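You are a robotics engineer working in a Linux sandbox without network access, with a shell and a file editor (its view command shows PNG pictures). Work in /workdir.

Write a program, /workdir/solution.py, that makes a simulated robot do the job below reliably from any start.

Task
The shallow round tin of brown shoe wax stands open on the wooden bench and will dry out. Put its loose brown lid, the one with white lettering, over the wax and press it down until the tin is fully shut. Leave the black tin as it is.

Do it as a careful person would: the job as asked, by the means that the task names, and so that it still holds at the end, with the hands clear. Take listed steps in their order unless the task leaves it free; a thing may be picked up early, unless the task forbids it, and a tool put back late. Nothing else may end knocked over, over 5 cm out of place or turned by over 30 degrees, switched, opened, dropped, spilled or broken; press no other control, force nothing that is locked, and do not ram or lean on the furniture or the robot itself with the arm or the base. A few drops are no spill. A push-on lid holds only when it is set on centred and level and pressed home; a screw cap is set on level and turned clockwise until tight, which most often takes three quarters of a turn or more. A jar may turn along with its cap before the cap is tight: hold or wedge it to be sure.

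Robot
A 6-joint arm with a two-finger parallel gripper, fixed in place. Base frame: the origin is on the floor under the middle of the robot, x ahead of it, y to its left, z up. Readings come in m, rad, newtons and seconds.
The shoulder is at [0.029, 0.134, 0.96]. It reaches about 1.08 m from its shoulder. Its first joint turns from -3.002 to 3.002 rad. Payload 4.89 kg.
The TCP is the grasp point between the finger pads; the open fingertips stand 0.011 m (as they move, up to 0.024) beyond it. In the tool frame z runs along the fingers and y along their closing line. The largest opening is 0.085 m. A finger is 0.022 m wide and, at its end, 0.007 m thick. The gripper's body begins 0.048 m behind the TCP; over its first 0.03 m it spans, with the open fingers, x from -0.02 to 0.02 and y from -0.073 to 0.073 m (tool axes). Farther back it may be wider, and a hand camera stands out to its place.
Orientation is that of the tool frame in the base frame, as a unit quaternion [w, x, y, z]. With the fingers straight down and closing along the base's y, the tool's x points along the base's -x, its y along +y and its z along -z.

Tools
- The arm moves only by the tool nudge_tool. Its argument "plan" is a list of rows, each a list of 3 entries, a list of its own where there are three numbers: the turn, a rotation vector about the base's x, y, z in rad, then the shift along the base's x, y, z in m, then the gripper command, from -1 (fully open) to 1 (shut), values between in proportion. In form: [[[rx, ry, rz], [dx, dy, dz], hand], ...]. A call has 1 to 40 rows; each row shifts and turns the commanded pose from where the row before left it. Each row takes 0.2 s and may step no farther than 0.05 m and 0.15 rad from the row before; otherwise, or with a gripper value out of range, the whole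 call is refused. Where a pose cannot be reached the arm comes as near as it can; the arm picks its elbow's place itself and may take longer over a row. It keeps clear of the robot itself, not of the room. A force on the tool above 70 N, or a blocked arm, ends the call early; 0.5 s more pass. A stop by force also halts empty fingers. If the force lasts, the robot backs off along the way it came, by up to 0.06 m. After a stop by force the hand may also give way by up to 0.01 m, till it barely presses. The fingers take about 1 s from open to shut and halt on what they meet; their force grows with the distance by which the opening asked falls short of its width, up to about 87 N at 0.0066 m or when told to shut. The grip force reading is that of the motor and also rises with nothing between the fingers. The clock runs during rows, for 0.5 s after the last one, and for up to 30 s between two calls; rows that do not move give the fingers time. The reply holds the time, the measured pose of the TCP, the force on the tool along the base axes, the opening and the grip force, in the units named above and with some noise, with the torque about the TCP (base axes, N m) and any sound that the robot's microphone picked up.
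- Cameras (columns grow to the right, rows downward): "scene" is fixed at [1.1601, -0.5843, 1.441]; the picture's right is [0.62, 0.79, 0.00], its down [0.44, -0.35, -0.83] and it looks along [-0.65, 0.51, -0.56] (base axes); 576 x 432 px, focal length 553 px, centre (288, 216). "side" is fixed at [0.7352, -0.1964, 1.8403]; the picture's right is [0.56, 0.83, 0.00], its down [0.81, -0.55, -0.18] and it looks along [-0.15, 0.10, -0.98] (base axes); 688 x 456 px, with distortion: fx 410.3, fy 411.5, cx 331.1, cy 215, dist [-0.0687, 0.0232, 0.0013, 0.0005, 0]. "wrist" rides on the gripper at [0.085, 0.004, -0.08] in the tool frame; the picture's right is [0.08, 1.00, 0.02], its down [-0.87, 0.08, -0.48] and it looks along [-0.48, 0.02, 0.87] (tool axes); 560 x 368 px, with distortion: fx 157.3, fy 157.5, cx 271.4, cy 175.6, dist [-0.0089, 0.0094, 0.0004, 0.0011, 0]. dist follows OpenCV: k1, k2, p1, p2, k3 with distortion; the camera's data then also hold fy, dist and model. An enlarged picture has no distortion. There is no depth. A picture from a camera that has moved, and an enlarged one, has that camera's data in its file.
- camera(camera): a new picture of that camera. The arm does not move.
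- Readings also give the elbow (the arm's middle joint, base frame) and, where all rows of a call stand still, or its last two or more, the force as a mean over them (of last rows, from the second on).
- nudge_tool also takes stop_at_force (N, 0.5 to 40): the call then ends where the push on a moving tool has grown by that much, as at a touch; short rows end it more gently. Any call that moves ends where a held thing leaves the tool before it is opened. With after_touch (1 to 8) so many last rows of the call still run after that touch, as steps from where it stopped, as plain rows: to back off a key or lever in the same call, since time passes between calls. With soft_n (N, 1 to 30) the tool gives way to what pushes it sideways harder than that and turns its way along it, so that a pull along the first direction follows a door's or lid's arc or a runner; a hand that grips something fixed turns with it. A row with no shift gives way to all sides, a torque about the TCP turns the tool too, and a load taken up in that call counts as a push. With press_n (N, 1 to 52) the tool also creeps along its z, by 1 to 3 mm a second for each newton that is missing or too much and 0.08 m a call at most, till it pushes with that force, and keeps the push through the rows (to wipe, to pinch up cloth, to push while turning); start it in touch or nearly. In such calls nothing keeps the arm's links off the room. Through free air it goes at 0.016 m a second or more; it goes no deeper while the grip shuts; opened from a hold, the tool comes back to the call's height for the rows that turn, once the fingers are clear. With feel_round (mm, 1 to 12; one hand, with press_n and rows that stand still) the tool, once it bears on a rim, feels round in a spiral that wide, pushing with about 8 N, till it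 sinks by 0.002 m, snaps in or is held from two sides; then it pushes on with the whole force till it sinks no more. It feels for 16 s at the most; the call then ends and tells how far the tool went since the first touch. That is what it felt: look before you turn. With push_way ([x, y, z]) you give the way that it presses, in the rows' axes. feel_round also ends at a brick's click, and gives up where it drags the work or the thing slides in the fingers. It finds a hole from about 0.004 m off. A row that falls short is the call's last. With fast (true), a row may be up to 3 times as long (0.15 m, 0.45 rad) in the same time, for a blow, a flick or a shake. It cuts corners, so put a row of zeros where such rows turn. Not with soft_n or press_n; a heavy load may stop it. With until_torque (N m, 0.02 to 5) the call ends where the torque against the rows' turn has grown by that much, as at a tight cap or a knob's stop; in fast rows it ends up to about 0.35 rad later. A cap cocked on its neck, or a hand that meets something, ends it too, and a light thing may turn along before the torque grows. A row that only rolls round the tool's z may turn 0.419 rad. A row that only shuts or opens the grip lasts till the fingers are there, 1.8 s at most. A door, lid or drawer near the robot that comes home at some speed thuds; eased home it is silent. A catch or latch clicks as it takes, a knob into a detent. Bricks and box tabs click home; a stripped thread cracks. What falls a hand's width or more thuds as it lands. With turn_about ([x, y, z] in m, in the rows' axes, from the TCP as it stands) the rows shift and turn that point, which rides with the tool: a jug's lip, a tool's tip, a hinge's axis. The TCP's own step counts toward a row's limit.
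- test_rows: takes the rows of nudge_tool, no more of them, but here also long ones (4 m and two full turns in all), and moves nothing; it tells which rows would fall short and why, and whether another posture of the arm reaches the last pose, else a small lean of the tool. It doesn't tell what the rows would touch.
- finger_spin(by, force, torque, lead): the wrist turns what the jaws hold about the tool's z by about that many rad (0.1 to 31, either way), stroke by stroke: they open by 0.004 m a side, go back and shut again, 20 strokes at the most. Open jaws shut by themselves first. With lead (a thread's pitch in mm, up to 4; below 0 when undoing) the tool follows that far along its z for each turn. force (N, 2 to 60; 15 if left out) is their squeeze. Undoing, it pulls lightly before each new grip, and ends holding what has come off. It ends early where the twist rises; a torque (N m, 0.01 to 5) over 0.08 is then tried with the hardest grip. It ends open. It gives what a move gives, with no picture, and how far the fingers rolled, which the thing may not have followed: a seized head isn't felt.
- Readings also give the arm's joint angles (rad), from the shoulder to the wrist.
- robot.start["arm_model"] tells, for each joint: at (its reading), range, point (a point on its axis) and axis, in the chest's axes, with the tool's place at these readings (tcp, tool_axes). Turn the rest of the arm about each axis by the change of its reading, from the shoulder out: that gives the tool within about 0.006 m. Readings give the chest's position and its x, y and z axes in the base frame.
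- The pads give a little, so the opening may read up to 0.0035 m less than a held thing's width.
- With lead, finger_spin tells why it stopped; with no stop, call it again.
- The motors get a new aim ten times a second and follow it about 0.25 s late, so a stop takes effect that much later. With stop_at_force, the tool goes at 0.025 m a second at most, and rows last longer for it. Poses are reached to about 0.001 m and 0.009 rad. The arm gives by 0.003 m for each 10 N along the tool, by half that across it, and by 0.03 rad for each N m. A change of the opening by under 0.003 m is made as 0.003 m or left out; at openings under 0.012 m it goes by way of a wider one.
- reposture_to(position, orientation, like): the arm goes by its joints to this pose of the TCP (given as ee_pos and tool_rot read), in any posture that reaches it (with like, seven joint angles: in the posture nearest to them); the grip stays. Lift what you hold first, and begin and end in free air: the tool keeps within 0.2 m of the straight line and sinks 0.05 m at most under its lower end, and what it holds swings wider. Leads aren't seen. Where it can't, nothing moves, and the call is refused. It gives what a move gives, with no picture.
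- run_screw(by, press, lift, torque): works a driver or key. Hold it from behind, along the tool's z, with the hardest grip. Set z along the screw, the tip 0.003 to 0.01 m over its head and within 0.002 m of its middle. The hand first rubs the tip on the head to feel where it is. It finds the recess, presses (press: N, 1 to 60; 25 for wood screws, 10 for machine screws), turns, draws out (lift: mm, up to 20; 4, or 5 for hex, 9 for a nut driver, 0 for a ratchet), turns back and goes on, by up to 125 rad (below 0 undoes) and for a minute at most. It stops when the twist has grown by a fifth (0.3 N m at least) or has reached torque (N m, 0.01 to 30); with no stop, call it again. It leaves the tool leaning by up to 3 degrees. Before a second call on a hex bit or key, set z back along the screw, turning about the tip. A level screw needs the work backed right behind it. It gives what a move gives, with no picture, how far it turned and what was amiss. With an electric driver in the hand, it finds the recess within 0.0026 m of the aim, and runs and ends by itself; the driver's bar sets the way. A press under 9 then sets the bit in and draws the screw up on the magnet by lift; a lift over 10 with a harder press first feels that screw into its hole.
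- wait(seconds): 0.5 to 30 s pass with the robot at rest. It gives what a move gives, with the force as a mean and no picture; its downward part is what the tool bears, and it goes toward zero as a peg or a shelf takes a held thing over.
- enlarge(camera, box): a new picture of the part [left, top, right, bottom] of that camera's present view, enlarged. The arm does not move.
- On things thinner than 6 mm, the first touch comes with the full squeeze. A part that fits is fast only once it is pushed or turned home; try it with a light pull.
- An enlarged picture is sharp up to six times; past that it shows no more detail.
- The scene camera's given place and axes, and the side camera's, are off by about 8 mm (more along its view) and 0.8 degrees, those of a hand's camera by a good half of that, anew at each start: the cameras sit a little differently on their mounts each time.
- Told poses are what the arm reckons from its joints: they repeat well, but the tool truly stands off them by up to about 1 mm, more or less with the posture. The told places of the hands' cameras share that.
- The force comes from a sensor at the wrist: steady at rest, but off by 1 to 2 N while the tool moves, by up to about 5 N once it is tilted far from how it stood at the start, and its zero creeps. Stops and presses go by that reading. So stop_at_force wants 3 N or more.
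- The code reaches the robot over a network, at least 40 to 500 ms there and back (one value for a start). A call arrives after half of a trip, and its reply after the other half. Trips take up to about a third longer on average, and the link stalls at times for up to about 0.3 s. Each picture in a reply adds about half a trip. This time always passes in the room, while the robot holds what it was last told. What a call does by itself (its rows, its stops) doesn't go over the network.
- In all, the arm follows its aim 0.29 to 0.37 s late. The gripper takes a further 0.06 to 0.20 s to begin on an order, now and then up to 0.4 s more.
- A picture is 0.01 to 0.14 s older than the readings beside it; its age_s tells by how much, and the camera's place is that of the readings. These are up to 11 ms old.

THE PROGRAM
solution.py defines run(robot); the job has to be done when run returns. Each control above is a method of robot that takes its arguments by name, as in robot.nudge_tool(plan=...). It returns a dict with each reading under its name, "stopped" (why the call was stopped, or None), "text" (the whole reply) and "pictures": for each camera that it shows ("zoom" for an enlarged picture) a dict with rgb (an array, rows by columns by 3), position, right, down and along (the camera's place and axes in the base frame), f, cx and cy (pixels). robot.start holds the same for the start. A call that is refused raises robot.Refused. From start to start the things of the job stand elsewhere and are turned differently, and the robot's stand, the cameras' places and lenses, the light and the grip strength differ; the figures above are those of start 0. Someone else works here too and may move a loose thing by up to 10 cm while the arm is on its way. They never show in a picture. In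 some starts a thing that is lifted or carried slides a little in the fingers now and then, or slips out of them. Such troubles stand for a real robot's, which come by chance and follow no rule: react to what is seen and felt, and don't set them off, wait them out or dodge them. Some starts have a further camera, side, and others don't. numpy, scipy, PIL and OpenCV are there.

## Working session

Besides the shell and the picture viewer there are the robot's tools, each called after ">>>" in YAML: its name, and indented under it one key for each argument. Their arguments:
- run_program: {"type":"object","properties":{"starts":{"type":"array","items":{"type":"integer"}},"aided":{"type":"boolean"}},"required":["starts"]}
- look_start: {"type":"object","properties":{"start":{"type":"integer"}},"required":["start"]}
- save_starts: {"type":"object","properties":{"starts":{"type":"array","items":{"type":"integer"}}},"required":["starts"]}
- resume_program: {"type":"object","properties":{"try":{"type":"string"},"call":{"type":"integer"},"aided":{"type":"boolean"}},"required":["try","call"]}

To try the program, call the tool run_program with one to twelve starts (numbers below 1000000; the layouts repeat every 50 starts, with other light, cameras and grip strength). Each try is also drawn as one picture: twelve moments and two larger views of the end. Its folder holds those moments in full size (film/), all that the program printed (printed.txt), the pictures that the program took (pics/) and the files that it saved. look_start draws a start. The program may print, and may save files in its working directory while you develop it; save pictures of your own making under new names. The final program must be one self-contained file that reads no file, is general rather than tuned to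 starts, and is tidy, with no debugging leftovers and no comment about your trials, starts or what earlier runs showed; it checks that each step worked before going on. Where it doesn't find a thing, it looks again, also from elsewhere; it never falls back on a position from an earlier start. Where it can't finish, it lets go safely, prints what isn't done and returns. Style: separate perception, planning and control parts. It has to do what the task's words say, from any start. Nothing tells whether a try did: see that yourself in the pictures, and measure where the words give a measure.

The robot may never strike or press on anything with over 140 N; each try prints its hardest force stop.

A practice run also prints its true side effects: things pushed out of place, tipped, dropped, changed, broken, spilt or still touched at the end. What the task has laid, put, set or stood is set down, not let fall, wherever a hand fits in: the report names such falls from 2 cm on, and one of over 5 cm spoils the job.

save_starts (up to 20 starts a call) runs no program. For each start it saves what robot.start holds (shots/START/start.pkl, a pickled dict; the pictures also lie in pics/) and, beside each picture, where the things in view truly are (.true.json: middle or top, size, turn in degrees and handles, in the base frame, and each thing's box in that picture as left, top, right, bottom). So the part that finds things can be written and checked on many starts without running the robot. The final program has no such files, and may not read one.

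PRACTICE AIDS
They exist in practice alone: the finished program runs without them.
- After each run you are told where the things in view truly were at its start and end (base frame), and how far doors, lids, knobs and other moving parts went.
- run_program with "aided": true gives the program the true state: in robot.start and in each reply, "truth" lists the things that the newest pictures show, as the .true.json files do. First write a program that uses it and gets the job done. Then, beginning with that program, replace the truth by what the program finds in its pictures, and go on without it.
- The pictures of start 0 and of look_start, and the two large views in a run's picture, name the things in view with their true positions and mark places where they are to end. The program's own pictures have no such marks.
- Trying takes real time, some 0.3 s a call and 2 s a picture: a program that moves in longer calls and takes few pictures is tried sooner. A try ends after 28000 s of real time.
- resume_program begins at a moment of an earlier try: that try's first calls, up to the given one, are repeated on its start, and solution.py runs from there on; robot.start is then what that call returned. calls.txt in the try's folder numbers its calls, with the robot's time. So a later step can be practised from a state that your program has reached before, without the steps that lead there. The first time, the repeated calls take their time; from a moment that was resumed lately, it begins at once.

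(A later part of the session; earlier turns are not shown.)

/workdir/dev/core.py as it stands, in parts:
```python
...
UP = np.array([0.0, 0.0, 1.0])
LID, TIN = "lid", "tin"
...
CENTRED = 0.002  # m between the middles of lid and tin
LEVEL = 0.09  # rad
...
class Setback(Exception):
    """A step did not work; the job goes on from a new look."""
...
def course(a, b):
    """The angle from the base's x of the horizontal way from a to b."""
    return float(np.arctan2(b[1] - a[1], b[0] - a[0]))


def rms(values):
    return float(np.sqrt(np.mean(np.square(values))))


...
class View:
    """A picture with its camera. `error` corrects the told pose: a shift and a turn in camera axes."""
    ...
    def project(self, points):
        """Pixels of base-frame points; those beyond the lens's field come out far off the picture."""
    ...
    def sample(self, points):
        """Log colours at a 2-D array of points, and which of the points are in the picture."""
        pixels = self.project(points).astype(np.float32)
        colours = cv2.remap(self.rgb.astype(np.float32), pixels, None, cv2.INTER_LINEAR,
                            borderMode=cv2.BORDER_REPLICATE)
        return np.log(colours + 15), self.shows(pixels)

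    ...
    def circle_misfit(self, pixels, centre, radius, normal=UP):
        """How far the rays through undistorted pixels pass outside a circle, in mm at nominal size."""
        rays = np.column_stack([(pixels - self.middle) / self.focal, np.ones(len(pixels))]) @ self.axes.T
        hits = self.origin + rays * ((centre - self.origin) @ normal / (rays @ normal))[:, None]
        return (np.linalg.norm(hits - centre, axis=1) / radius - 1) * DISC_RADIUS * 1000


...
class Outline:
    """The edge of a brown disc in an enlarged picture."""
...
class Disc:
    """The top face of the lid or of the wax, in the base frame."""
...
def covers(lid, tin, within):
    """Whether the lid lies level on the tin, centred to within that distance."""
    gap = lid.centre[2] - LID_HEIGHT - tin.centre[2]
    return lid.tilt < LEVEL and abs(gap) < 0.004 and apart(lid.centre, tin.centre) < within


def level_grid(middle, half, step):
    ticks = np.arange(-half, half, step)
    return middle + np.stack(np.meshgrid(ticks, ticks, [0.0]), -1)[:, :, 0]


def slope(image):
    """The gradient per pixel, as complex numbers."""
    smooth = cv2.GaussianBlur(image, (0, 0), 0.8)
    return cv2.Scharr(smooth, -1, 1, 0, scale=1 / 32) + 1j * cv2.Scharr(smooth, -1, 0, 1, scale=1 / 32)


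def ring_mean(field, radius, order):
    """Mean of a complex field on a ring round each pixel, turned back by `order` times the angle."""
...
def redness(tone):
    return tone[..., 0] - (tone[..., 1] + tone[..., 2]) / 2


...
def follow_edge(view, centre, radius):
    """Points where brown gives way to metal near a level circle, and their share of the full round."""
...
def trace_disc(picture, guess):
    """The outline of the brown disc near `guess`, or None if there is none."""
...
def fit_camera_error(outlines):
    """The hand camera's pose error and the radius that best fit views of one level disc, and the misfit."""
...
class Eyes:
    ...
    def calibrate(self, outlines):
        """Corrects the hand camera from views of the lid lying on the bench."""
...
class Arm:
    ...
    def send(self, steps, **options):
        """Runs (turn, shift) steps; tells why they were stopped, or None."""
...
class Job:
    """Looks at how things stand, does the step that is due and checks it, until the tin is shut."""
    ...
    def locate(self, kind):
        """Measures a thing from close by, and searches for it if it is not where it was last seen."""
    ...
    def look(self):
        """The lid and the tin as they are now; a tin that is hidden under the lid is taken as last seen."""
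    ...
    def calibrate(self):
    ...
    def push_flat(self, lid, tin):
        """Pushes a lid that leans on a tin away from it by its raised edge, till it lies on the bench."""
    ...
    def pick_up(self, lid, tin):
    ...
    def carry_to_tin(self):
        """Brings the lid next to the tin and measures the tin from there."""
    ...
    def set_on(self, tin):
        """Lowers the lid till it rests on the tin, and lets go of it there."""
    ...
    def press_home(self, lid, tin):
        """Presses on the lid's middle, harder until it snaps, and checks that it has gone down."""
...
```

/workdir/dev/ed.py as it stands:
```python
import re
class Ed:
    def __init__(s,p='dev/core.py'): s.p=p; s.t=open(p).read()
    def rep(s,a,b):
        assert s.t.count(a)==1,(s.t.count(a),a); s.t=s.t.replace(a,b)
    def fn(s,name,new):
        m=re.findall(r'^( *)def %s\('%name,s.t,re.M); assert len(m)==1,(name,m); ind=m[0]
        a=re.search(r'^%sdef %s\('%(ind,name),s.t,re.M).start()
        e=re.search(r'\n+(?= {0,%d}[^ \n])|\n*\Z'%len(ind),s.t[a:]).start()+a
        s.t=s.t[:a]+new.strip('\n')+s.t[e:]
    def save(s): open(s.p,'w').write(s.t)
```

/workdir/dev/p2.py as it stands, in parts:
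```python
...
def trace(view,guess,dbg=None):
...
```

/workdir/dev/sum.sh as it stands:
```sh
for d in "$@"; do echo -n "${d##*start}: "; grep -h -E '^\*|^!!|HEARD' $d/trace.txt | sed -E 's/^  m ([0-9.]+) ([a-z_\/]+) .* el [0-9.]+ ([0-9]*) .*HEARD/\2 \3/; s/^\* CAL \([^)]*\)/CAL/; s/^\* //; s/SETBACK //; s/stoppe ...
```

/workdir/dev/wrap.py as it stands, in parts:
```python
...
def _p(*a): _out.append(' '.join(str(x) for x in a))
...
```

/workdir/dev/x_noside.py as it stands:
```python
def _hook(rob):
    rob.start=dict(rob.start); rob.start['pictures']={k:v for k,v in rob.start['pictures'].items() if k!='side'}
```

```bash
cd /workdir && cat > dev/show.py <<'E'
import sys,pickle; sys.path.insert(0,'dev')
import core,cv2,numpy as np
ims=[]
for a in sys.argv[1:]:
    r,i=a.split(':'); log,tr=pickle.load(open(f'runs/{r}/log.pkl','rb'))
    p,g,k,w=tr[int(i)]; o=core.trace_disc(p,g); im=p['rgb'][...,::-1].copy()
    if o:
        for q in o.pixels: cv2.circle(im,tuple(int(round(v)) for v in q),1,(0,255,0),-1)
    im=cv2.resize(im,(480,320)); cv2.putText(im,f'{a} {o and o.kind}',(4,16),0,0.5,(0,255,255)); ims.append(im)
while len(ims)%3: ims.append(ims[0]*0)
cv2.imwrite('dev/t.png',np.vstack([np.hstack(ims[i:i+3]) for i in range(0,len(ims),3)]))
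E
python3 dev/show.py 010_start1:18 009_start4:27 010_start14:13 010_start18:18 010_start22:12 010_start22:10 010_start25:1 010_start1:2 007_start8:18
for d in runs/010* runs/007*; do echo -n "${d##*start}: "; grep -E "see .*(look|carry_to_tin).*'tin'" $d/trace.txt | tail -2 | sed -E "s/.*-> \('tin', '([^']*)'.*'tool', '([^']*)'.*/\1 tool \2/" | tr '\n' ' '; echo; done
```

```text
1: (789.8 -388.1 893.5) tool (11.6 -4.1 75.0) (790.1 -387.8 894.1) tool (-36.5 -100.9 21.1) 
13: (925.9 -305.4 887.8) tool (100.7 -102.6 74.6) (925.8 -305.4 887.9) tool (74.5 -71.3 38.7) 
14: (950.2 -357.0 898.8) tool (142.5 -15.9 73.6) (950.7 -356.9 898.5) tool (86.9 -10.0 65.8) 
16: (808.6 -152.9 898.0) tool (-33.8 -250.8 71.8) (808.7 -153.0 898.1) tool (11.5 -103.6 27.5) 
17: (864.9 -279.8 885.6) tool (74.3 -173.6 74.3) (864.3 -280.0 885.9) tool (53.7 -90.7 27.5) 
18: (920.7 -105.9 897.0) tool (65.5 -190.2 71.7) (920.5 -106.0 896.6) tool (49.3 -91.8 30.0) 
19: (758.9 -214.6 896.2) tool (-71.7 -199.1 72.0) (758.8 -214.8 896.0) tool (-17.8 -102.9 28.0) 
20: (941.4 -274.9 889.5) tool (98.4 12.2 47.4) (941.3 -275.1 889.8) tool (97.7 11.7 47.6) 
21: (887.1 -140.2 899.0) tool (119.9 -122.5 73.0) (887.0 -139.7 898.0) tool (80.2 -68.7 28.8) 
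22: (750.8 438.7 894.5) tool (15.2 0.5 80.6) (750.9 439.0 895.0) tool (14.7 -0.0 79.6) 
24: (860.7 -243.6 901.6) tool (63.4 -128.8 72.9) (860.6 -243.6 901.9) tool (52.9 -90.6 28.5) 
25: (966.4 -375.2 894.5) tool (170.2 -112.0 73.6) (966.6 -375.1 895.1) tool (70.9 -49.0 67.5) 
10: (870.5 -250.8 900.8) tool (-38.6 -192.2 65.4) (870.5 -251.1 900.9) tool (-12.5 -104.6 29.4) 
11: (996.3 -96.9 892.5) tool (100.1 -131.2 71.3) (996.4 -97.2 892.1) tool (58.0 -78.6 47.4) 
12: (803.8 -240.0 895.8) tool (-35.3 -109.7 72.5) (803.9 -240.6 896.3) tool (-27.9 -101.1 27.2) 
2: (898.6 -98.2 902.1) tool (110.1 -112.7 73.4) (898.4 -98.4 901.9) tool (78.4 -68.8 27.9) 
3: (821.4 -37.6 886.3) tool (23.6 -132.1 72.2) (821.4 -37.6 886.5) tool (23.6 -103.3 27.5) 
5: (839.6 -270.6 891.8) tool (-11.2 -183.5 72.1) (839.1 -270.5 892.1) tool (5.5 -104.2 29.6) 
6: (934.8 -114.9 905.1) tool (81.0 -178.0 72.3) (934.6 -115.1 904.9) tool (54.3 -88.9 31.4) 
7: (908.6 -445.7 887.1) tool (51.2 -148.0 78.1) (908.3 -445.7 887.6) tool (28.0 -96.6 40.0) 
8: (842.8 88.6 904.0) tool (9.3 -215.7 74.1) (842.6 88.4 904.0) tool (25.7 -102.8 28.1) 
9: (761.2 -336.2 904.1) tool (-56.3 -147.3 73.1) (761.6 -336.2 904.5) tool (-26.7 -101.3 25.7) 
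```

View /workdir/dev/t.png

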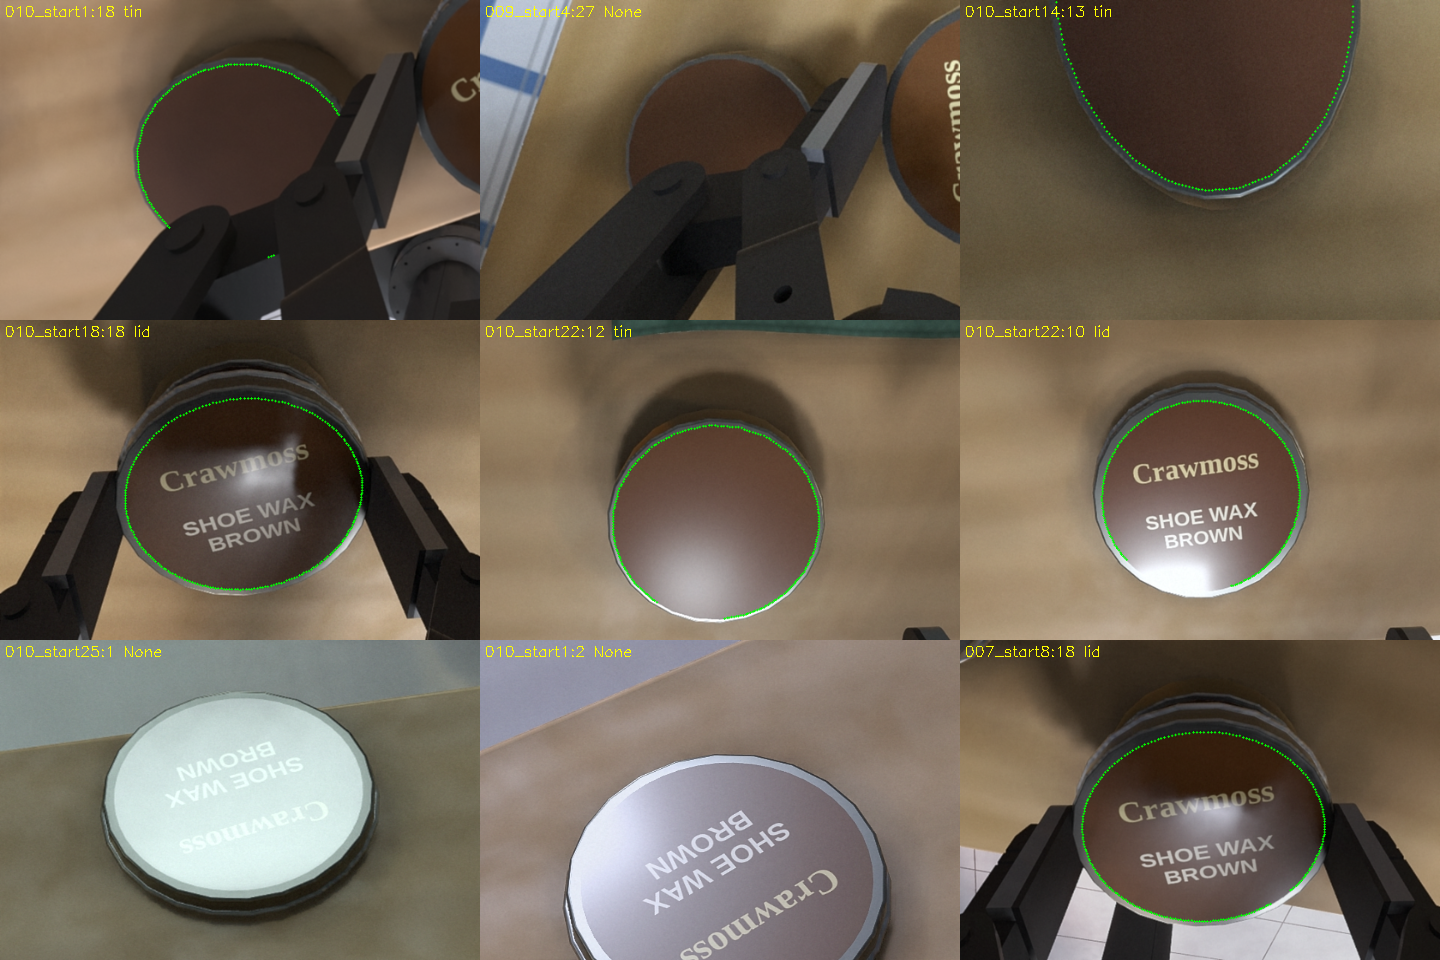

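```bash
cd /workdir && cat > dev/tstat.py <<'E'
import sys,pickle,glob; sys.path.insert(0,'dev')
import core,cv2,numpy as np
from core import *
from multiprocessing import Pool
cv2.setNumThreads(1)
def feats(picture,guess):
    view = View(picture); step = 0.0006
    grid = level_grid(guess, 0.075, step)
    tone, seen = view.sample(grid)
    fall = -slope(redness(tone)); fall *= seen / (abs(fall) + 0.02)
    radii = np.arange(0.028, 0.043, step)
    scores = np.array([ring_mean(fall, radius / step, 1) for radius in radii])
    size, row, column = np.unravel_index(scores.argmax(), scores.shape)
    centre, radius = grid[row, column], radii[size]
    edge, share = follow_edge(view, centre, radius)
    d=np.linalg.norm(grid - centre, axis=-1)/radius
    face = seen & (d < 0.75); wide=seen&(d<0.9)
    if len(edge)<3 or not face.any(): return (scores.max(),share,0,0,0,0,0,0)
    sides, _ = view.sample(centre + (edge - centre) * np.array([0.965, 1.025])[:, None, None])
    inside, outside = redness(sides)
    light=cv2.GaussianBlur(tone[..., 1], (0, 0), 0.7); ground=cv2.morphologyEx(light, cv2.MORPH_OPEN, np.ones((9, 9)))
    st=(light-ground)/(np.log(270)+0.15-ground)
    dark=wide&(light<=np.percentile(light[wide],25))
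    return (scores.max(),share,np.median(inside-outside),np.median(redness(tone)[dark]),np.percentile(st[face],93),np.percentile(st[face],95),np.percentile(st[face],97),np.median(tone[face].mean(-1)))
def one(f):
    log,tr=pickle.load(open(f,'rb'))
    return [(f.split('/')[1],i,w,k,feats(p,g)) for i,(p,g,k,w) in enumerate(tr[:70])]
if __name__=='__main__':
    fs=[f for f in sorted(glob.glob('runs/*/log.pkl')) if int(f.split('/')[1][:3])>=5]
    R=sum(Pool().map(one,fs),[]); pickle.dump(R,open('/tmp/stat.pkl','wb'))
E
python3 dev/tstat.py
cat > /tmp/s2.py <<'E'
import pickle,numpy as np
R=pickle.load(open('/tmp/stat.pkl','rb'))
np.set_printoptions(suppress=True,linewidth=150)
R=[(a,b,c,'lid' if a=='010_start22' and c=='pick_up' else k,f) for a,b,c,k,f in R]
print('ring share in-out darkred st93 st95 st97 bright')
for k in ('lid','tin',None):
    A=np.array([r[4] for r in R if r[3]==k and (k or r[4][1]>0.45)]); print(k,len(A)); print(np.round(np.percentile(A,[0,1,5,50,95,99,100],axis=0),2))
print('marginal')
for r in R:
    f=r[4]
    if r[3] and (f[3]<0.22 or 0.07<f[5]<0.25) or (r[3] is None and f[1]>0.45 and f[3]>0.04): print(r[:4],np.round(f,2))
E
python3 /tmp/s2.py | cut -c1-150 | head -70
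```

```text
ring share in-out darkred st93 st95 st97 bright
lid 891
[[0.36 0.57 0.18 0.19 0.21 0.27 0.34 3.72]
 [0.41 0.68 0.19 0.2  0.25 0.31 0.36 3.86]
 [0.49 0.8  0.31 0.37 0.33 0.36 0.39 3.93]
 [0.81 1.   0.43 0.51 0.4  0.43 0.46 4.13]
 [0.85 1.   0.53 0.63 0.5  0.53 0.57 4.78]
 [0.86 1.   0.56 0.66 0.55 0.58 0.62 5.25]
 [0.87 1.   0.61 0.68 0.59 0.63 0.67 5.32]]
tin 228
[[0.41 0.52 0.26 0.04 0.   0.   0.   3.8 ]
 [0.42 0.54 0.3  0.11 0.   0.   0.   3.83]
 [0.53 0.71 0.31 0.32 0.01 0.01 0.01 3.92]
 [0.75 1.   0.38 0.4  0.01 0.01 0.02 4.28]
 [0.79 1.   0.45 0.5  0.03 0.03 0.03 4.66]
 [0.81 1.   0.48 0.54 0.03 0.04 0.04 4.74]
 [0.82 1.   0.51 0.58 0.04 0.04 0.04 4.78]]
None 97
[[ 0.11  0.46  0.11 -0.12  0.03  0.03  0.04  3.81]
 [ 0.11  0.46  0.11 -0.11  0.18  0.21  0.24  3.83]
 [ 0.18  0.46  0.24 -0.09  0.38  0.45  0.5   3.88]
 [ 0.27  0.51  0.27 -0.05  0.5   0.56  0.61  4.02]
 [ 0.33  0.54  0.34  0.04  0.58  0.63  0.68  4.3 ]
 [ 0.38  0.56  0.37  0.07  0.59  0.64  0.69  5.39]
 [ 0.39  0.73  0.37  0.21  0.59  0.64  0.71  5.5 ]]
marginal
('005_start0', 0, 'calibrate/search/vantages', None) [0.27 0.51 0.37 0.05 0.56 0.61 0.67 4.18]
('006_start1', 20, 'carry_to_tin', 'tin') [0.42 0.53 0.34 0.08 0.01 0.01 0.01 4.08]
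('006_start12', 16, 'carry_to_tin', 'tin') [0.54 0.73 0.33 0.19 0.02 0.02 0.02 4.53]
('007_start12', 17, 'carry_to_tin', 'tin') [0.56 0.74 0.33 0.19 0.02 0.02 0.02 4.42]
('007_start2', 1, 'calibrate/search/vantages', 'lid') [0.63 1.   0.18 0.2  0.39 0.42 0.45 4.77]
('009_start0', 0, 'calibrate/search/vantages', None) [0.27 0.51 0.37 0.05 0.56 0.61 0.67 4.18]
('009_start3', 41, 'look/locate', None) [0.38 0.73 0.22 0.21 0.3  0.33 0.36 4.53]
('009_start4', 32, 'carry_to_tin', 'tin') [0.43 0.59 0.36 0.04 0.03 0.03 0.04 4.15]
('010_start1', 18, 'carry_to_tin', 'tin') [0.41 0.54 0.34 0.08 0.01 0.01 0.01 4.12]
('010_start20', 23, 'look', None) [0.32 0.54 0.29 0.06 0.39 0.47 0.52 4.33]
('010_start22', 14, 'pick_up', 'lid') [0.68 1.   0.19 0.19 0.25 0.31 0.38 5.31]
('010_start22', 19, 'pick_up', 'lid') [0.68 1.   0.19 0.19 0.24 0.3  0.39 5.32]
('010_start22', 24, 'pick_up', 'lid') [0.69 1.   0.19 0.19 0.25 0.31 0.38 5.3 ]
('010_start22', 29, 'pick_up', 'lid') [0.67 1.   0.19 0.19 0.23 0.29 0.36 5.24]
('010_start22', 34, 'pick_up', 'lid') [0.68 1.   0.19 0.2  0.24 0.31 0.39 5.31]
('010_start22', 39, 'pick_up', 'lid') [0.68 1.   0.19 0.2  0.22 0.28 0.35 5.25]
('010_start22', 44, 'pick_up', 'lid') [0.69 1.   0.19 0.19 0.24 0.31 0.39 5.32]
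('010_start22', 49, 'pick_up', 'lid') [0.68 1.   0.19 0.19 0.25 0.32 0.39 5.32]
('010_start22', 54, 'pick_up', 'lid') [0.69 1.   0.18 0.19 0.23 0.3  0.36 5.26]
('010_start22', 59, 'pick_up', 'lid') [0.69 1.   0.18 0.19 0.23 0.29 0.36 5.25]
('010_start22', 64, 'pick_up', 'lid') [0.69 1.   0.19 0.19 0.22 0.28 0.35 5.26]
('010_start22', 69, 'pick_up', 'lid') [0.68 1.   0.19 0.2  0.21 0.27 0.34 5.24]
```

```bash
cd /workdir && cat > /tmp/e1.py <<'E'
import sys; sys.path.insert(0,'dev')
from ed import Ed
e=Ed()
e.rep('''    if np.median(inside - outside) < 0.1 or np.median(redness(tone)[face]) < 0.12:
        return None
    strokes = cv2.morphologyEx(cv2.GaussianBlur(tone[..., 1], (0, 0), 0.7), cv2.MORPH_TOPHAT, np.ones((9, 9)))
    lettered = np.percentile(strokes[face], 93) > 0.18
    return Outline(LID if lettered else TIN, picture, view.project(edge), centre)
''','''    # Glare may pale the face; where the edge is plain all round, its inner side tells the colour.
    colour = np.percentile(inside, 75) if scores.max() > 0.45 else np.median(redness(tone)[face])
    if colour < 0.12 or np.median(inside - outside) < 0.1:
        return None
    return Outline(LID if is_lettered(tone, face) else TIN, picture, view.project(edge), centre)
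''')
e.rep('''def trace_disc(picture, guess):''','''def is_lettered(tone, face):
    """Whether the face bears thin light strokes, measured by how far they rise from their ground to white."""
    light = cv2.GaussianBlur(tone[..., 1], (0, 0), 0.7)
    ground = cv2.morphologyEx(light, cv2.MORPH_OPEN, np.ones((9, 9)))
    strokes = (light - ground) / (WHITE + 0.15 - ground)
    return np.percentile(strokes[face], 95) > 0.13


def trace_disc(picture, guess):''')
e.rep('''class View:
''','''BLACK_LEVEL = 15  # added to colours before their logarithm is taken, against grain in the dark
WHITE = np.log(255 + BLACK_LEVEL)


class View:
''')
e.rep('np.log(colours + 15)','np.log(colours + BLACK_LEVEL)')
e.rep('misfit > 0.7 or','misfit > 0.5 or')
e.rep('(1.3, 1.3, 1.7, 2.0)','(1.4, 1.4, 1.7, 2.0)')
e.rep('''        self.hand_length = abs((model["tcp"] - swivel) @ axes[6])
''','''        self.hand_length = abs((model["tcp"] - swivel) @ axes[6])
        self.spin = 0.0

    def change_side(self):
        """Makes later views and grasps come from another side."""
        self.spin = (self.spin + 0.8) % 2.0
''')
e.rep('heading=outward.heading + spin)','heading=outward.heading + spin + self.spin)')
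e.rep('''        neighbours = others if lid.centre[2] > tin.centre[2] else [tin.centre, *others]
''','''        neighbours = others if lid.centre[2] > tin.centre[2] else [tin.centre, *others]
        heading = course(self.base, underside) + self.spin
''')
e.rep('neighbours, course(self.base, underside), margin)','neighbours, heading, margin)')
e.rep('''                problem = str(setback)
''','''                if str(setback) == problem:
                    self.planner.change_side()
                problem = str(setback)
''')
e.rep('raise Setback("the lid has moved")','raise Setback("the lid is not seen where it lay")')
e.save()
E
python3 /tmp/e1.py; cat dev/core.py dev/wrap.py dev/x_noside.py > solution.py
```

```text
(no output)
```

>>> run_program:
  starts: [22,72,26,27,29,69,78,73,65,54,122,51]
  aided: true

```text
start 22: the program ran to its end; ended at 57 s after 57 calls; force stops 0; side effects: none; picture: runs/011_start22/film.png
truly, at the start (base frame, m): shoe wax tin middle [0.751, 0.439, 0.888], turned 44.0 degrees; wax tin lid middle [0.446, 0.614, 0.9], turned -46.0 degrees; shoe wax tin middle [0.446, 0.614, 0.888], turned -46.0 degrees; wax tin lid middle [0.654, 0.336, 0.884], turned -45.0 degrees
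truly, at the end (base frame, m): shoe wax tin middle [0.751, 0.439, 0.888], turned 45.0 degrees; wax tin lid middle [0.751, 0.439, 0.9], turned -42.0 degrees; flannel middle [0.918, 0.485, 0.883], its own corners [[0.775, 0.5, 0.883], [0.898, 0.346, 0.883], [1.054, 0.469, 0.884], [0.93, 0.623, 0.883]], 100% lying open; checked napkin middle [0.716, 0.752, 0.88], its own corners [[0.532, 0.745, 0.88], [0.724, 0.569, 0.881], [0.9, 0.76, 0.88], [0.709, 0.936, 0.88]], 100% lying open; wax tin lid middle [0.446, 0.614, 0.9], turned -46.0 degrees; shoe wax tin middle [0.446, 0.614, 0.888], turned -46.0 degrees; sponge middle [1.081, 0.55, 0.896]; scrubbing brush middle [1.052, 0.237, 0.9], turned -58.0 degrees; soap cube middle [1.142, 0.292, 0.913], turned 35.0 degrees
The brown tin is shut.

start 72: the program ran to its end; ended at 61 s after 57 calls; force stops 0; side effects: none; picture: runs/011_start72/film.png
truly, at the start (base frame, m): shoe wax tin middle [0.751, 0.439, 0.888], turned 44.0 degrees; wax tin lid middle [0.654, 0.336, 0.884], turned -45.0 degrees
truly, at the end (base frame, m): shoe wax tin middle [0.752, 0.438, 0.888], turned 44.0 degrees; wax tin lid middle [0.752, 0.438, 0.9], turned -42.0 degrees; flannel middle [0.918, 0.485, 0.883], its own corners [[0.775, 0.5, 0.883], [0.898, 0.346, 0.883], [1.053, 0.469, 0.884], [0.93, 0.623, 0.883]], 100% lying open; checked napkin middle [0.716, 0.753, 0.88], its own corners [[0.532, 0.745, 0.88], [0.723, 0.569, 0.881], [0.9, 0.76, 0.88], [0.708, 0.936, 0.88]], 100% lying open; wax tin lid middle [0.446, 0.614, 0.9], turned -46.0 degrees; shoe wax tin middle [0.446, 0.614, 0.888], turned -46.0 degrees; sponge middle [1.081, 0.55, 0.896]; scrubbing brush middle [1.052, 0.237, 0.9], turned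 -58.0 degrees; soap cube middle [1.142, 0.292, 0.913], turned 36.0 degrees
The brown tin is shut.

start 26: the program ran to its end; ended at 57 s after 54 calls; force stops 0; side effects: none; picture: runs/011_start26/film.png
truly, at the start (base frame, m): shoe wax tin middle [0.771, -0.027, 0.894], turned -94.0 degrees; wax tin lid middle [0.775, -0.277, 0.89], turned -79.0 degrees
truly, at the end (base frame, m): shoe wax tin middle [0.77, -0.026, 0.894], turned -94.0 degrees; wax tin lid middle [0.77, -0.026, 0.906], turned -60.0 degrees; wax tin lid middle [0.847, 0.076, 0.906], turned -92.0 degrees; shoe wax tin middle [0.847, 0.076, 0.894], turned -92.0 degrees; tea towel middle [1.104, -0.031, 0.887], its own corners [[0.985, 0.163, 0.892], [0.976, -0.19, 0.89], [1.204, -0.215, 0.889], [1.215, 0.14, 0.887]], 100% lying open
The brown tin is shut.

start 27: the program ran to its end; ended at 58 s after 52 calls; force stops 0; side effects: none; picture: runs/011_start27/film.png
truly, at the start (base frame, m): shoe wax tin middle [0.787, -0.041, 0.886], turned -108.0 degrees
truly, at the end (base frame, m): shoe wax tin middle [0.787, -0.041, 0.886], turned -108.0 degrees; wax tin lid middle [0.787, -0.041, 0.898], turned -65.0 degrees; wax tin lid middle [0.855, 0.128, 0.898], turned -84.0 degrees; shoe wax tin middle [0.855, 0.128, 0.886], turned -84.0 degrees; tea towel middle [1.113, 0.162, 0.879], its own corners [[0.969, 0.338, 0.884], [1.007, -0.013, 0.882], [1.237, -0.007, 0.882], [1.2, 0.346, 0.879]], 100% lying open; checked napkin middle [1.18, -0.199, 0.878], its own corners [[1.031, -0.091, 0.878], [1.071, -0.347, 0.879], [1.328, -0.308, 0.878], [1.288, -0.051, 0.878]], 100% lying open
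The brown tin is shut.

start 29: the program ran to its end; ended at 54 s after 53 calls; force stops 0; side effects: none; picture: runs/011_start29/film.png
truly, at the start (base frame, m): shoe wax tin middle [0.912, -0.468, 0.89], turned 54.0 degrees
truly, at the end (base frame, m): shoe wax tin middle [0.913, -0.468, 0.89], turned 54.0 degrees; wax tin lid middle [0.913, -0.468, 0.902], turned -80.0 degrees; wax tin lid middle [0.891, -0.206, 0.902], turned -96.0 degrees; shoe wax tin middle [0.891, -0.206, 0.89], turned -96.0 degrees; checked napkin middle [1.159, -0.422, 0.882], its own corners [[1.037, -0.285, 0.882], [1.022, -0.545, 0.883], [1.282, -0.559, 0.882], [1.296, -0.299, 0.882]], 100% lying open; flannel middle [1.081, -0.748, 0.885], its own corners [[1.002, -0.628, 0.885], [0.961, -0.821, 0.885], [1.155, -0.863, 0.886], [1.195, -0.67, 0.885]], 100% lying open
The brown tin is shut.

start 69: the program ran to its end; ended at 81 s after 56 calls; force stops 0; side effects: none; picture: runs/011_start69/film.png
truly, at the start (base frame, m): shoe wax tin middle [0.759, -0.214, 0.887], turned -56.0 degrees
truly, at the end (base frame, m): shoe wax tin middle [0.759, -0.214, 0.887], turned -56.0 degrees; wax tin lid middle [0.759, -0.214, 0.899], turned -90.0 degrees; wax tin lid middle [0.835, -0.105, 0.899], turned -90.0 degrees; shoe wax tin middle [0.835, -0.105, 0.887], turned -90.0 degrees; checked napkin middle [1.125, -0.326, 0.879], its own corners [[0.988, -0.202, 0.879], [1.002, -0.462, 0.88], [1.262, -0.449, 0.879], [1.248, -0.189, 0.879]], 100% lying open; tea towel middle [1.095, 0.041, 0.88], its own corners [[0.97, 0.231, 0.885], [0.972, -0.123, 0.883], [1.202, -0.14, 0.883], [1.2, 0.215, 0.88]], 100% lying open
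The brown tin is shut.

start 78: the program ran to its end; ended at 65 s after 55 calls; force stops 0; side effects: none; picture: runs/011_start78/film.png
truly, at the start (base frame, m): shoe wax tin middle [0.85, -0.56, 0.879], turned -38.0 degrees; wax tin lid middle [0.8, -0.27, 0.891], turned -95.0 degrees; shoe wax tin middle [0.8, -0.27, 0.879], turned -95.0 degrees
truly, at the end (base frame, m): shoe wax tin middle [0.851, -0.56, 0.879], turned -38.0 degrees; wax tin lid middle [0.851, -0.56, 0.891], turned -95.0 degrees; wax tin lid middle [0.8, -0.27, 0.891], turned -95.0 degrees; shoe wax tin middle [0.8, -0.27, 0.879], turned -95.0 degrees; checked napkin middle [1.076, -0.438, 0.871], its own corners [[0.951, -0.303, 0.871], [0.941, -0.563, 0.871], [1.201, -0.572, 0.871], [1.211, -0.313, 0.871]], 100% lying open; flannel middle [1.004, -0.765, 0.874], its own corners [[0.922, -0.647, 0.874], [0.886, -0.84, 0.874], [1.08, -0.878, 0.875], [1.117, -0.685, 0.874]], 100% lying open; dosing cup middle [1.165, -0.686, 0.902], turned -147.0 degrees
The brown tin is shut.

start 73: the program ran to its end; ended at 59 s after 55 calls; force stops 0; side effects: none; picture: runs/011_start73/film.png
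truly, at the start (base frame, m): shoe wax tin middle [0.902, -0.55, 0.888], turned -154.0 degrees
truly, at the end (base frame, m): shoe wax tin middle [0.902, -0.55, 0.888], turned -154.0 degrees; wax tin lid middle [0.902, -0.55, 0.9], turned -76.0 degrees; flannel middle [1.062, -0.73, 0.883], its own corners [[0.972, -0.618, 0.883], [0.949, -0.813, 0.883], [1.146, -0.837, 0.884], [1.169, -0.642, 0.883]], 100% lying open; checked napkin middle [1.11, -0.398, 0.88], its own corners [[0.976, -0.273, 0.88], [0.985, -0.533, 0.88], [1.245, -0.524, 0.88], [1.235, -0.264, 0.88]], 100% lying open; wax tin lid middle [0.823, -0.236, 0.9], turned -91.0 degrees; shoe wax tin middle [0.823, -0.236, 0.888], turned -91.0 degrees; dosing cup middle [1.255, -0.667, 0.911], turned -46.0 degrees
The brown tin is shut.

start 65: the program ran to its end; ended at 81 s after 53 calls; force stops 0; side effects: none; picture: runs/011_start65/film.png
truly, at the start (base frame, m): shoe wax tin middle [1.0, -0.187, 0.893], turned 69.0 degrees; wax tin lid middle [0.925, -0.375, 0.889], turned -103.0 degrees
truly, at the end (base frame, m): shoe wax tin middle [1.0, -0.186, 0.893], turned 69.0 degrees; wax tin lid middle [1.0, -0.186, 0.905], turned -91.0 degrees; wax tin lid middle [0.957, -0.011, 0.905], turned -84.0 degrees; shoe wax tin middle [0.957, -0.011, 0.893], turned -84.0 degrees; checked napkin middle [1.231, -0.251, 0.885], its own corners [[1.081, -0.144, 0.885], [1.124, -0.401, 0.885], [1.38, -0.358, 0.885], [1.338, -0.102, 0.885]], 100% lying open; tea towel middle [1.16, 0.109, 0.886], its own corners [[1.014, 0.284, 0.891], [1.057, -0.067, 0.889], [1.286, -0.058, 0.889], [1.245, 0.294, 0.886]], 100% lying open
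The brown tin is shut.

start 54: the program ran to its end; ended at 81 s after 58 calls; force stops 0; side effects: none; picture: runs/011_start54/film.png
truly, at the start (base frame, m): shoe wax tin middle [0.95, -0.342, 0.896], turned -147.0 degrees
truly, at the end (base frame, m): shoe wax tin middle [0.95, -0.342, 0.896], turned -147.0 degrees; wax tin lid middle [0.95, -0.342, 0.908], turned -64.0 degrees; wax tin lid middle [0.871, -0.224, 0.908], turned -86.0 degrees; shoe wax tin middle [0.871, -0.224, 0.896], turned -86.0 degrees; checked napkin middle [1.165, -0.281, 0.888], its own corners [[1.021, -0.167, 0.888], [1.052, -0.425, 0.889], [1.31, -0.394, 0.888], [1.279, -0.136, 0.888]], 100% lying open; flannel middle [1.145, -0.615, 0.891], its own corners [[1.046, -0.511, 0.891], [1.04, -0.708, 0.891], [1.238, -0.715, 0.892], [1.244, -0.518, 0.891]], 100% lying open; dosing cup middle [1.292, -0.504, 0.919], turned -132.0 degrees
The brown tin is shut.

start 122: the program ran to its end; ended at 75 s after 60 calls; force stops 0; side effects: none; picture: runs/011_start122/film.png
truly, at the start (base frame, m): shoe wax tin middle [0.751, 0.439, 0.888], turned 44.0 degrees; wax tin lid middle [0.654, 0.336, 0.884], turned -45.0 degrees
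truly, at the end (base frame, m): shoe wax tin middle [0.752, 0.439, 0.888], turned 44.0 degrees; wax tin lid middle [0.752, 0.439, 0.9], turned -39.0 degrees; flannel middle [0.918, 0.485, 0.883], its own corners [[0.775, 0.5, 0.883], [0.898, 0.346, 0.883], [1.053, 0.469, 0.884], [0.93, 0.623, 0.883]], 100% lying open; checked napkin middle [0.716, 0.753, 0.88], its own corners [[0.532, 0.745, 0.88], [0.723, 0.569, 0.881], [0.9, 0.76, 0.88], [0.708, 0.936, 0.88]], 100% lying open; wax tin lid middle [0.446, 0.614, 0.9], turned -46.0 degrees; shoe wax tin middle [0.446, 0.614, 0.888], turned -46.0 degrees; dosing cup middle [1.007, 0.664, 0.911], turned -82.0 degrees; sponge middle [1.081, 0.55, 0.896]; scrubbing brush middle [1.052, 0.237, 0.9], turned -58.0 degrees; drum cleaning tablet middle [0.986, 0.791, 0.894], turned -55.0 degrees
The brown tin is shut.

start 51: the program ran to its end; ended at 59 s after 54 calls; force stops 0; side effects: none; picture: runs/011_start51/film.png
truly, at the start (base frame, m): shoe wax tin middle [0.79, -0.389, 0.887], turned -44.0 degrees
truly, at the end (base frame, m): shoe wax tin middle [0.79, -0.389, 0.887], turned -45.0 degrees; wax tin lid middle [0.79, -0.389, 0.899], turned -75.0 degrees; wax tin lid middle [0.854, -0.264, 0.899], turned -92.0 degrees; shoe wax tin middle [0.854, -0.264, 0.887], turned -92.0 degrees; checked napkin middle [1.142, -0.35, 0.879], its own corners [[1.009, -0.223, 0.879], [1.015, -0.483, 0.879], [1.275, -0.477, 0.879], [1.269, -0.217, 0.879]], 100% lying open; flannel middle [1.089, -0.681, 0.882], its own corners [[1.001, -0.568, 0.882], [0.976, -0.763, 0.882], [1.172, -0.79, 0.883], [1.197, -0.594, 0.882]], 100% lying open
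The brown tin is shut.
```

```bash
cd /workdir && bash dev/sum.sh runs/011*
```

```text
122: CAL r 34.92 misfit 0.09;GRASP lean 0.0;press_home 52 snap;
22: CAL r 34.81 misfit 0.13;GRASP lean 0.0;press_home 25 snap;
26: CAL r 34.91 misfit 0.08;GRASP lean 0.0;press_home 25 snap;
27: CAL r 35.04 misfit 0.09;GRASP lean 0.0;press_home 25 snap;
29: CAL r 35.03 misfit 0.10;GRASP lean 22.5;press_home 25 snap;
51: CAL r 34.99 misfit 0.30;GRASP lean 15.0;press_home 40 snap;
54: CAL r 34.94 misfit 0.13;GRASP lean 22.5;press_home 52 snap;
65: CAL r 34.98 misfit 0.10;GRASP lean 20.0;press_home 25 snap;
69: CAL r 34.96 misfit 0.10;GRASP lean 0.0;press_home 25 snap;
72: CAL r 34.81 misfit 0.12;GRASP lean 0.0 spin -0.00;press_home 25 snap;
73: CAL r 34.94 misfit 0.09;GRASP lean 30.0;press_home 40 snap;
78: CAL r 34.89 misfit 0.08;GRASP lean 20.0 spin -0.00;press_home 25 snap;
```

```bash
cd /workdir && cat > dev/res2.py <<'E'
import sys,pickle,glob,re; sys.path.insert(0,'dev')
import core,cv2,numpy as np
from core import *
from multiprocessing import Pool
cv2.setNumThreads(1)
def one(d):
    log,tr=pickle.load(open(d+'/log.pkl','rb'))
    m=re.findall(r'\* CAL \(([^)]*)\) r ([0-9.]+)',open(d+'/trace.txt').read())[-1]
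    err=np.array([float(x) for x in m[0].split()])/1000; r=float(m[1])/1000; out=[]
    for i,(p,g,k,w) in enumerate(tr[:40]):
        if not k or 'search' in w or 'gen' in w: continue
        o=trace_disc(p,g)
        if not o: continue
        v=View(p,err); f=least_squares(lambda x:v.circle_misfit(o.pixels,x,r),o.near,x_scale=.001)
        out.append((d[5:],i,w,k,round(rms(f.fun),3),len(o.pixels)))
    return out
if __name__=='__main__':
    R=sum(Pool().map(one,sys.argv[1:]),[])
    for k in ('lid','tin'):
        A=sorted([r for r in R if r[3]==k],key=lambda r:-r[4]); print(k,len(A),np.percentile([a[4] for a in A],[50,90,99]))
        for a in A[:10]: print(a)
E
python3 dev/res2.py runs/010* runs/011*
```

```text
lid 355 [0.055   0.115   0.17576]
('010_start18', 17, 'carry_to_tin/held_lid', 'lid', 0.216, 240)
('011_start22', 17, 'carry_to_tin/held_lid', 'lid', 0.202, 207)
('011_start27', 16, 'carry_to_tin/held_lid', 'lid', 0.197, 221)
('010_start18', 19, 'set_on/held_lid', 'lid', 0.179, 240)
('011_start122', 18, 'carry_to_tin/held_lid', 'lid', 0.173, 207)
('010_start18', 18, 'set_on/held_lid', 'lid', 0.169, 240)
('011_start22', 18, 'set_on/held_lid', 'lid', 0.169, 215)
('011_start72', 17, 'carry_to_tin/held_lid', 'lid', 0.161, 203)
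('010_start21', 14, 'pick_up/held_lid', 'lid', 0.159, 240)
('010_start24', 16, 'carry_to_tin/held_lid', 'lid', 0.157, 240)
tin 53 [0.083   0.1232  0.17512]
('011_start27', 15, 'carry_to_tin', 'tin', 0.185, 222)
('011_start27', 11, 'look', 'tin', 0.166, 240)
('011_start69', 17, 'carry_to_tin', 'tin', 0.137, 206)
('011_start69', 13, 'look', 'tin', 0.132, 240)
('010_start17', 11, 'look', 'tin', 0.126, 240)
('011_start51', 12, 'look', 'tin', 0.126, 240)
('010_start19', 16, 'carry_to_tin', 'tin', 0.112, 212)
('011_start54', 13, 'look', 'tin', 0.109, 236)
('011_start26', 12, 'look', 'tin', 0.102, 237)
('010_start16', 13, 'look', 'tin', 0.1, 240)
```

```bash
cd /workdir && cat > /tmp/v.py <<'E'
import sys,pickle; sys.path.insert(0,'dev')
from core import *
log,tr=pickle.load(open('runs/011_start51/log.pkl','rb'))
I=[i for i,t in enumerate(tr) if t[3]=='calibrate']; print(I)
O=[trace_disc(*tr[i][:2]) for i in I]
e,r,m=fit_camera_error(O); print(e,r,m)
for o in O:
    v=View(o.picture,e); f=least_squares(lambda x:v.circle_misfit(o.pixels,x,r),o.near,x_scale=.001); print(np.round(f.x*1000,1),rms(f.fun),len(o.pixels),o.picture.get('age_s'))
E
python3 /tmp/v.py; head -22 runs/011_start51/trace.txt | cut -c1-160; grep -h 'held_lid' runs/010_start18/trace.txt runs/011_start22/trace.txt | sed -E 's/.*-> //'
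```

```text
[4, 5, 6, 7, 8]
[ 0.00129147 -0.00422828  0.00384615 -0.00464212 -0.00133813  0.00116979] 0.034992186210808816 0.2987804024667019
[ 795.  -601.4  885.9] 0.03831265922064724 240 0.109
[ 795.1 -601.4  886.7] 0.027701976174419652 240 0.114
[ 794.6 -601.1  887.1] 0.040966650136845674 240 0.12
[ 794.9 -600.8  886.8] 0.06165884369705091 240 0.119
[ 794.9 -601.1  886.9] 0.04341456828505713 240 0.118
 see 2 calibrate/search/vantages scene (816.0 -582.0 900.0) -> ('lid', '(803.0 -594.0 872.5)', 0.0, 'tool', '(-478.9 -273.8 224.2)')
 see 3 calibrate/search/vantages scene (804.0 -376.0 900.0) -> ('tin', '(795.0 -380.1 880.0)', 0.0, 'tool', '(-471.3 -59.9 216.7)')
  m 5.0 calibrate/search (775.2 -582.2 1027.1) F [-0.5, -0.5, 0.1] o 0.0851 0.2 el 0.485   
 see 6 calibrate/search wrist (787.2 -594.2 900.0) -> ('lid', '(794.8 -602.0 891.9)', 0.0, 'tool', '(12.1 -12.3 137.0)')
 see 7 calibrate/search wrist (789.2 -388.2 900.0) -> ('tin', '(788.6 -388.5 900.5)', 0.0, 'tool', '(150.3 146.3 98.7)')
  m 6.9 calibrate (777.3 -595.5 1000.9) F [-0.3, -0.9, 0.4] o 0.0851 0.0 el 0.375   
  m 10.9 calibrate (739.7 -589.8 985.1) F [0.0, -0.1, -0.2] o 0.0851 0.0 el 0.4   
  m 15.0 calibrate (715.8 -639.1 1011.8) F [-0.6, -0.8, -0.1] o 0.0851 0.0 el 0.494   
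  m 16.9 calibrate (786.7 -530.3 959.6) F [0.4, -0.3, 0.2] o 0.0851 0.0 el 0.358   
  m 18.9 calibrate (748.4 -576.9 947.3) F [-0.4, -1.2, 0.1] o 0.0851 0.0 el 1.176   
* CAL (1.3 -4.2 3.8 -4.6 -1.3 1.2) r 34.99 misfit 0.30
  m 20.8 look/locate (769.6 -587.6 962.1) F [-0.4, -0.4, -0.2] o 0.0851 0.0 el 0.382   
 see 19 look/locate wrist (794.9 -601.1 886.9) -> ('lid', '(795.1 -601.3 886.6)', 0.0, 'tool', '(15.1 0.2 79.4)')
 see 21 look wrist (857.6 -245.6 894.9) -> None
 see 22 look wrist (799.6 -601.6 894.9) -> ('lid', '(795.0 -601.3 887.2)', 0.0, 'tool', '(15.2 0.2 78.8)')
 see 23 look wrist (791.6 -387.6 894.9) -> ('tin', '(789.6 -387.8 894.8)', 0.0, 'tool', '(-86.4 -185.9 53.0)')
* GRASP lean 15.0 spin 0.00
  m 23.6 pick_up (796.0 -602.0 926.3) F [-0.5, -0.6, 0.1] o 0.0851 0.1 el 0.386   
 see 25 pick_up wrist (795.1 -601.3 886.6) -> ('lid', '(795.0 -601.4 887.1)', 0.0, 'tool', '(-11.3 -0.0 37.6)')
  m 24.9 pick_up (796.1 -602.1 906.0) F [-0.4, -0.5, 0.2] o 0.0851 0.0 el 0.436   
  m 26.9 pick_up/grasp_by_touch (796.2 -602.2 892.0) F [-0.5, -0.5, 0.7] o 0.0851 0.1 el 0.466  stopped in row 7: the force on the tool changed by as much a 
  m 27.9 pick_up/grasp_by_touch (796.2 -602.3 895.9) F [-0.1, -0.4, 0.1] o 0.0851 0.1 el 0.429   
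('lid', '(842.2 -285.8 919.3)', 0.0, 'tool', '(0.4 0.3 6.5)')
('lid', '(878.6 -202.3 919.3)', 0.018, 'tool', '(0.4 0.9 6.4)')
('lid', '(920.8 -105.3 919.1)', 0.0, 'tool', '(0.7 -0.0 5.7)')
('lid', '(920.2 -106.6 907.2)', 0.0, 'tool', '(0.3 0.5 6.1)')
('lid', '(652.3 335.7 915.4)', 0.0, 'tool', '(-0.0 -0.5 8.2)')
('lid', '(678.8 362.5 915.6)', 0.021, 'tool', '(-0.1 -0.1 7.8)')
('lid', '(750.4 438.7 918.2)', 0.0, 'tool', '(0.7 -0.3 6.7)')
('lid', '(750.3 438.9 905.5)', 0.0, 'tool', '(0.4 -0.4 7.7)')
```

```bash
cd /workdir && cat > /tmp/e1.py <<'E'
import sys; sys.path.insert(0,'dev')
from ed import Ed
e=Ed()
e.rep('rms(tilted.fun[:-2]) > 0.25','rms(tilted.fun[:-2]) > 0.35')
e.rep('misfit > 0.5 or','misfit > 0.6 or')
e.rep('''        stopped = self.send([((b * a.inv()).as_rotvec(), shift / count) for a, b in zip(turns, turns[1:])], **options)
''','''        steps = [((b * a.inv()).as_rotvec(), shift / count) for a, b in zip(turns, turns[1:])]
        stopped = self.send(steps + [STILL], **options)
''')
e.rep('[(np.zeros(3), np.zeros(3))] * rows','[STILL] * rows')
e.rep('TOUCH_FORCE = 4.5\n','TOUCH_FORCE = 4.5\nSTILL = (np.zeros(3), np.zeros(3))\n')
e.rep('> 0.0007','> 0.0006')
e.fn('advance','''
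    def advance(self):
        """Does the next part of the job; tells whether the tin is shut."""
        if not self.eyes.calibrated:
            self.calibrate()
        lid, tin = self.look()
        if lid.tilt > LEVEL:
            self.push_flat(lid, tin)
            return False
        if not (self.arm.snapped and covers(lid, tin, 2 * CENTRED)):
            self.pick_up(lid, tin)
            tin = self.carry_to_tin()
            self.set_on(tin)
            lid = self.locate(LID)
            if not covers(lid, tin, CENTRED):
                raise Setback("the lid does not lie centred and level on the tin")
        self.press_home(lid, tin)
        return True
''')
e.save()
E
python3 /tmp/e1.py
cat > dev/x_fall.py <<'E'
_mode=[None]
def _hook(rob):
    t=[x for x in rob.start['truth'] if x['name']=='shoe wax tin'][0]['centre']
    key=(round(t[0],2),round(t[1],2))
    table={(0.9,-0.1):'blind',(0.75,0.44):'blind',(0.9,-0.55):'blind',(0.82,-0.04):'stale',(0.95,-0.34):'stale',(0.84,-0.27):'spin1',(1.0,-0.19):'spin1',(0.76,-0.21):'spin2',(0.85,-0.56):'spin2',(0.79,-0.39):'deaf',(0.97,-0.38):'deaf'}
    m=_mode[0]=table.get(key); _p('* MODE',m,key)
    if m=='deaf':
        real=rob.r.nudge_tool
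        class R:
            def __getattr__(s,n): return getattr(r0,n)
            def nudge_tool(s,**k): d=dict(real(**k)); h=d.pop('heard',None); h and _p('* (muted)',h); return d
        r0=rob.r; rob.r=R()
_ji=Job.__init__
def _jinit(self,robot):
    _ji(self,robot); m=_mode[0]
    if m=='blind': self.eyes.fixed=[]
    if m=='spin1': self.planner.spin=0.8
    if m=='spin2': self.planner.spin=1.6
Job.__init__=_jinit
_ct=Job.carry_to_tin; _n=[0]
def _carry(self):
    if _mode[0]=='stale' and _n[0]==0:
        _n[0]=1; d=self.eyes.seen[TIN]; self.eyes.seen[TIN]=Disc(TIN,d.centre+[-0.02,0.085,0],UP)
    return _ct(self)
Job.carry_to_tin=_carry
_ca=Job.calibrate
def _cal(self):
    _ca(self)
    if _mode[0]=='stale': d=self.eyes.seen[LID]; self.eyes.seen[LID]=Disc(LID,d.centre+[0.03,-0.09,0],UP)
Job.calibrate=_cal
E
cat dev/core.py dev/wrap.py dev/x_fall.py > solution.py
```

```text
(no output)
```

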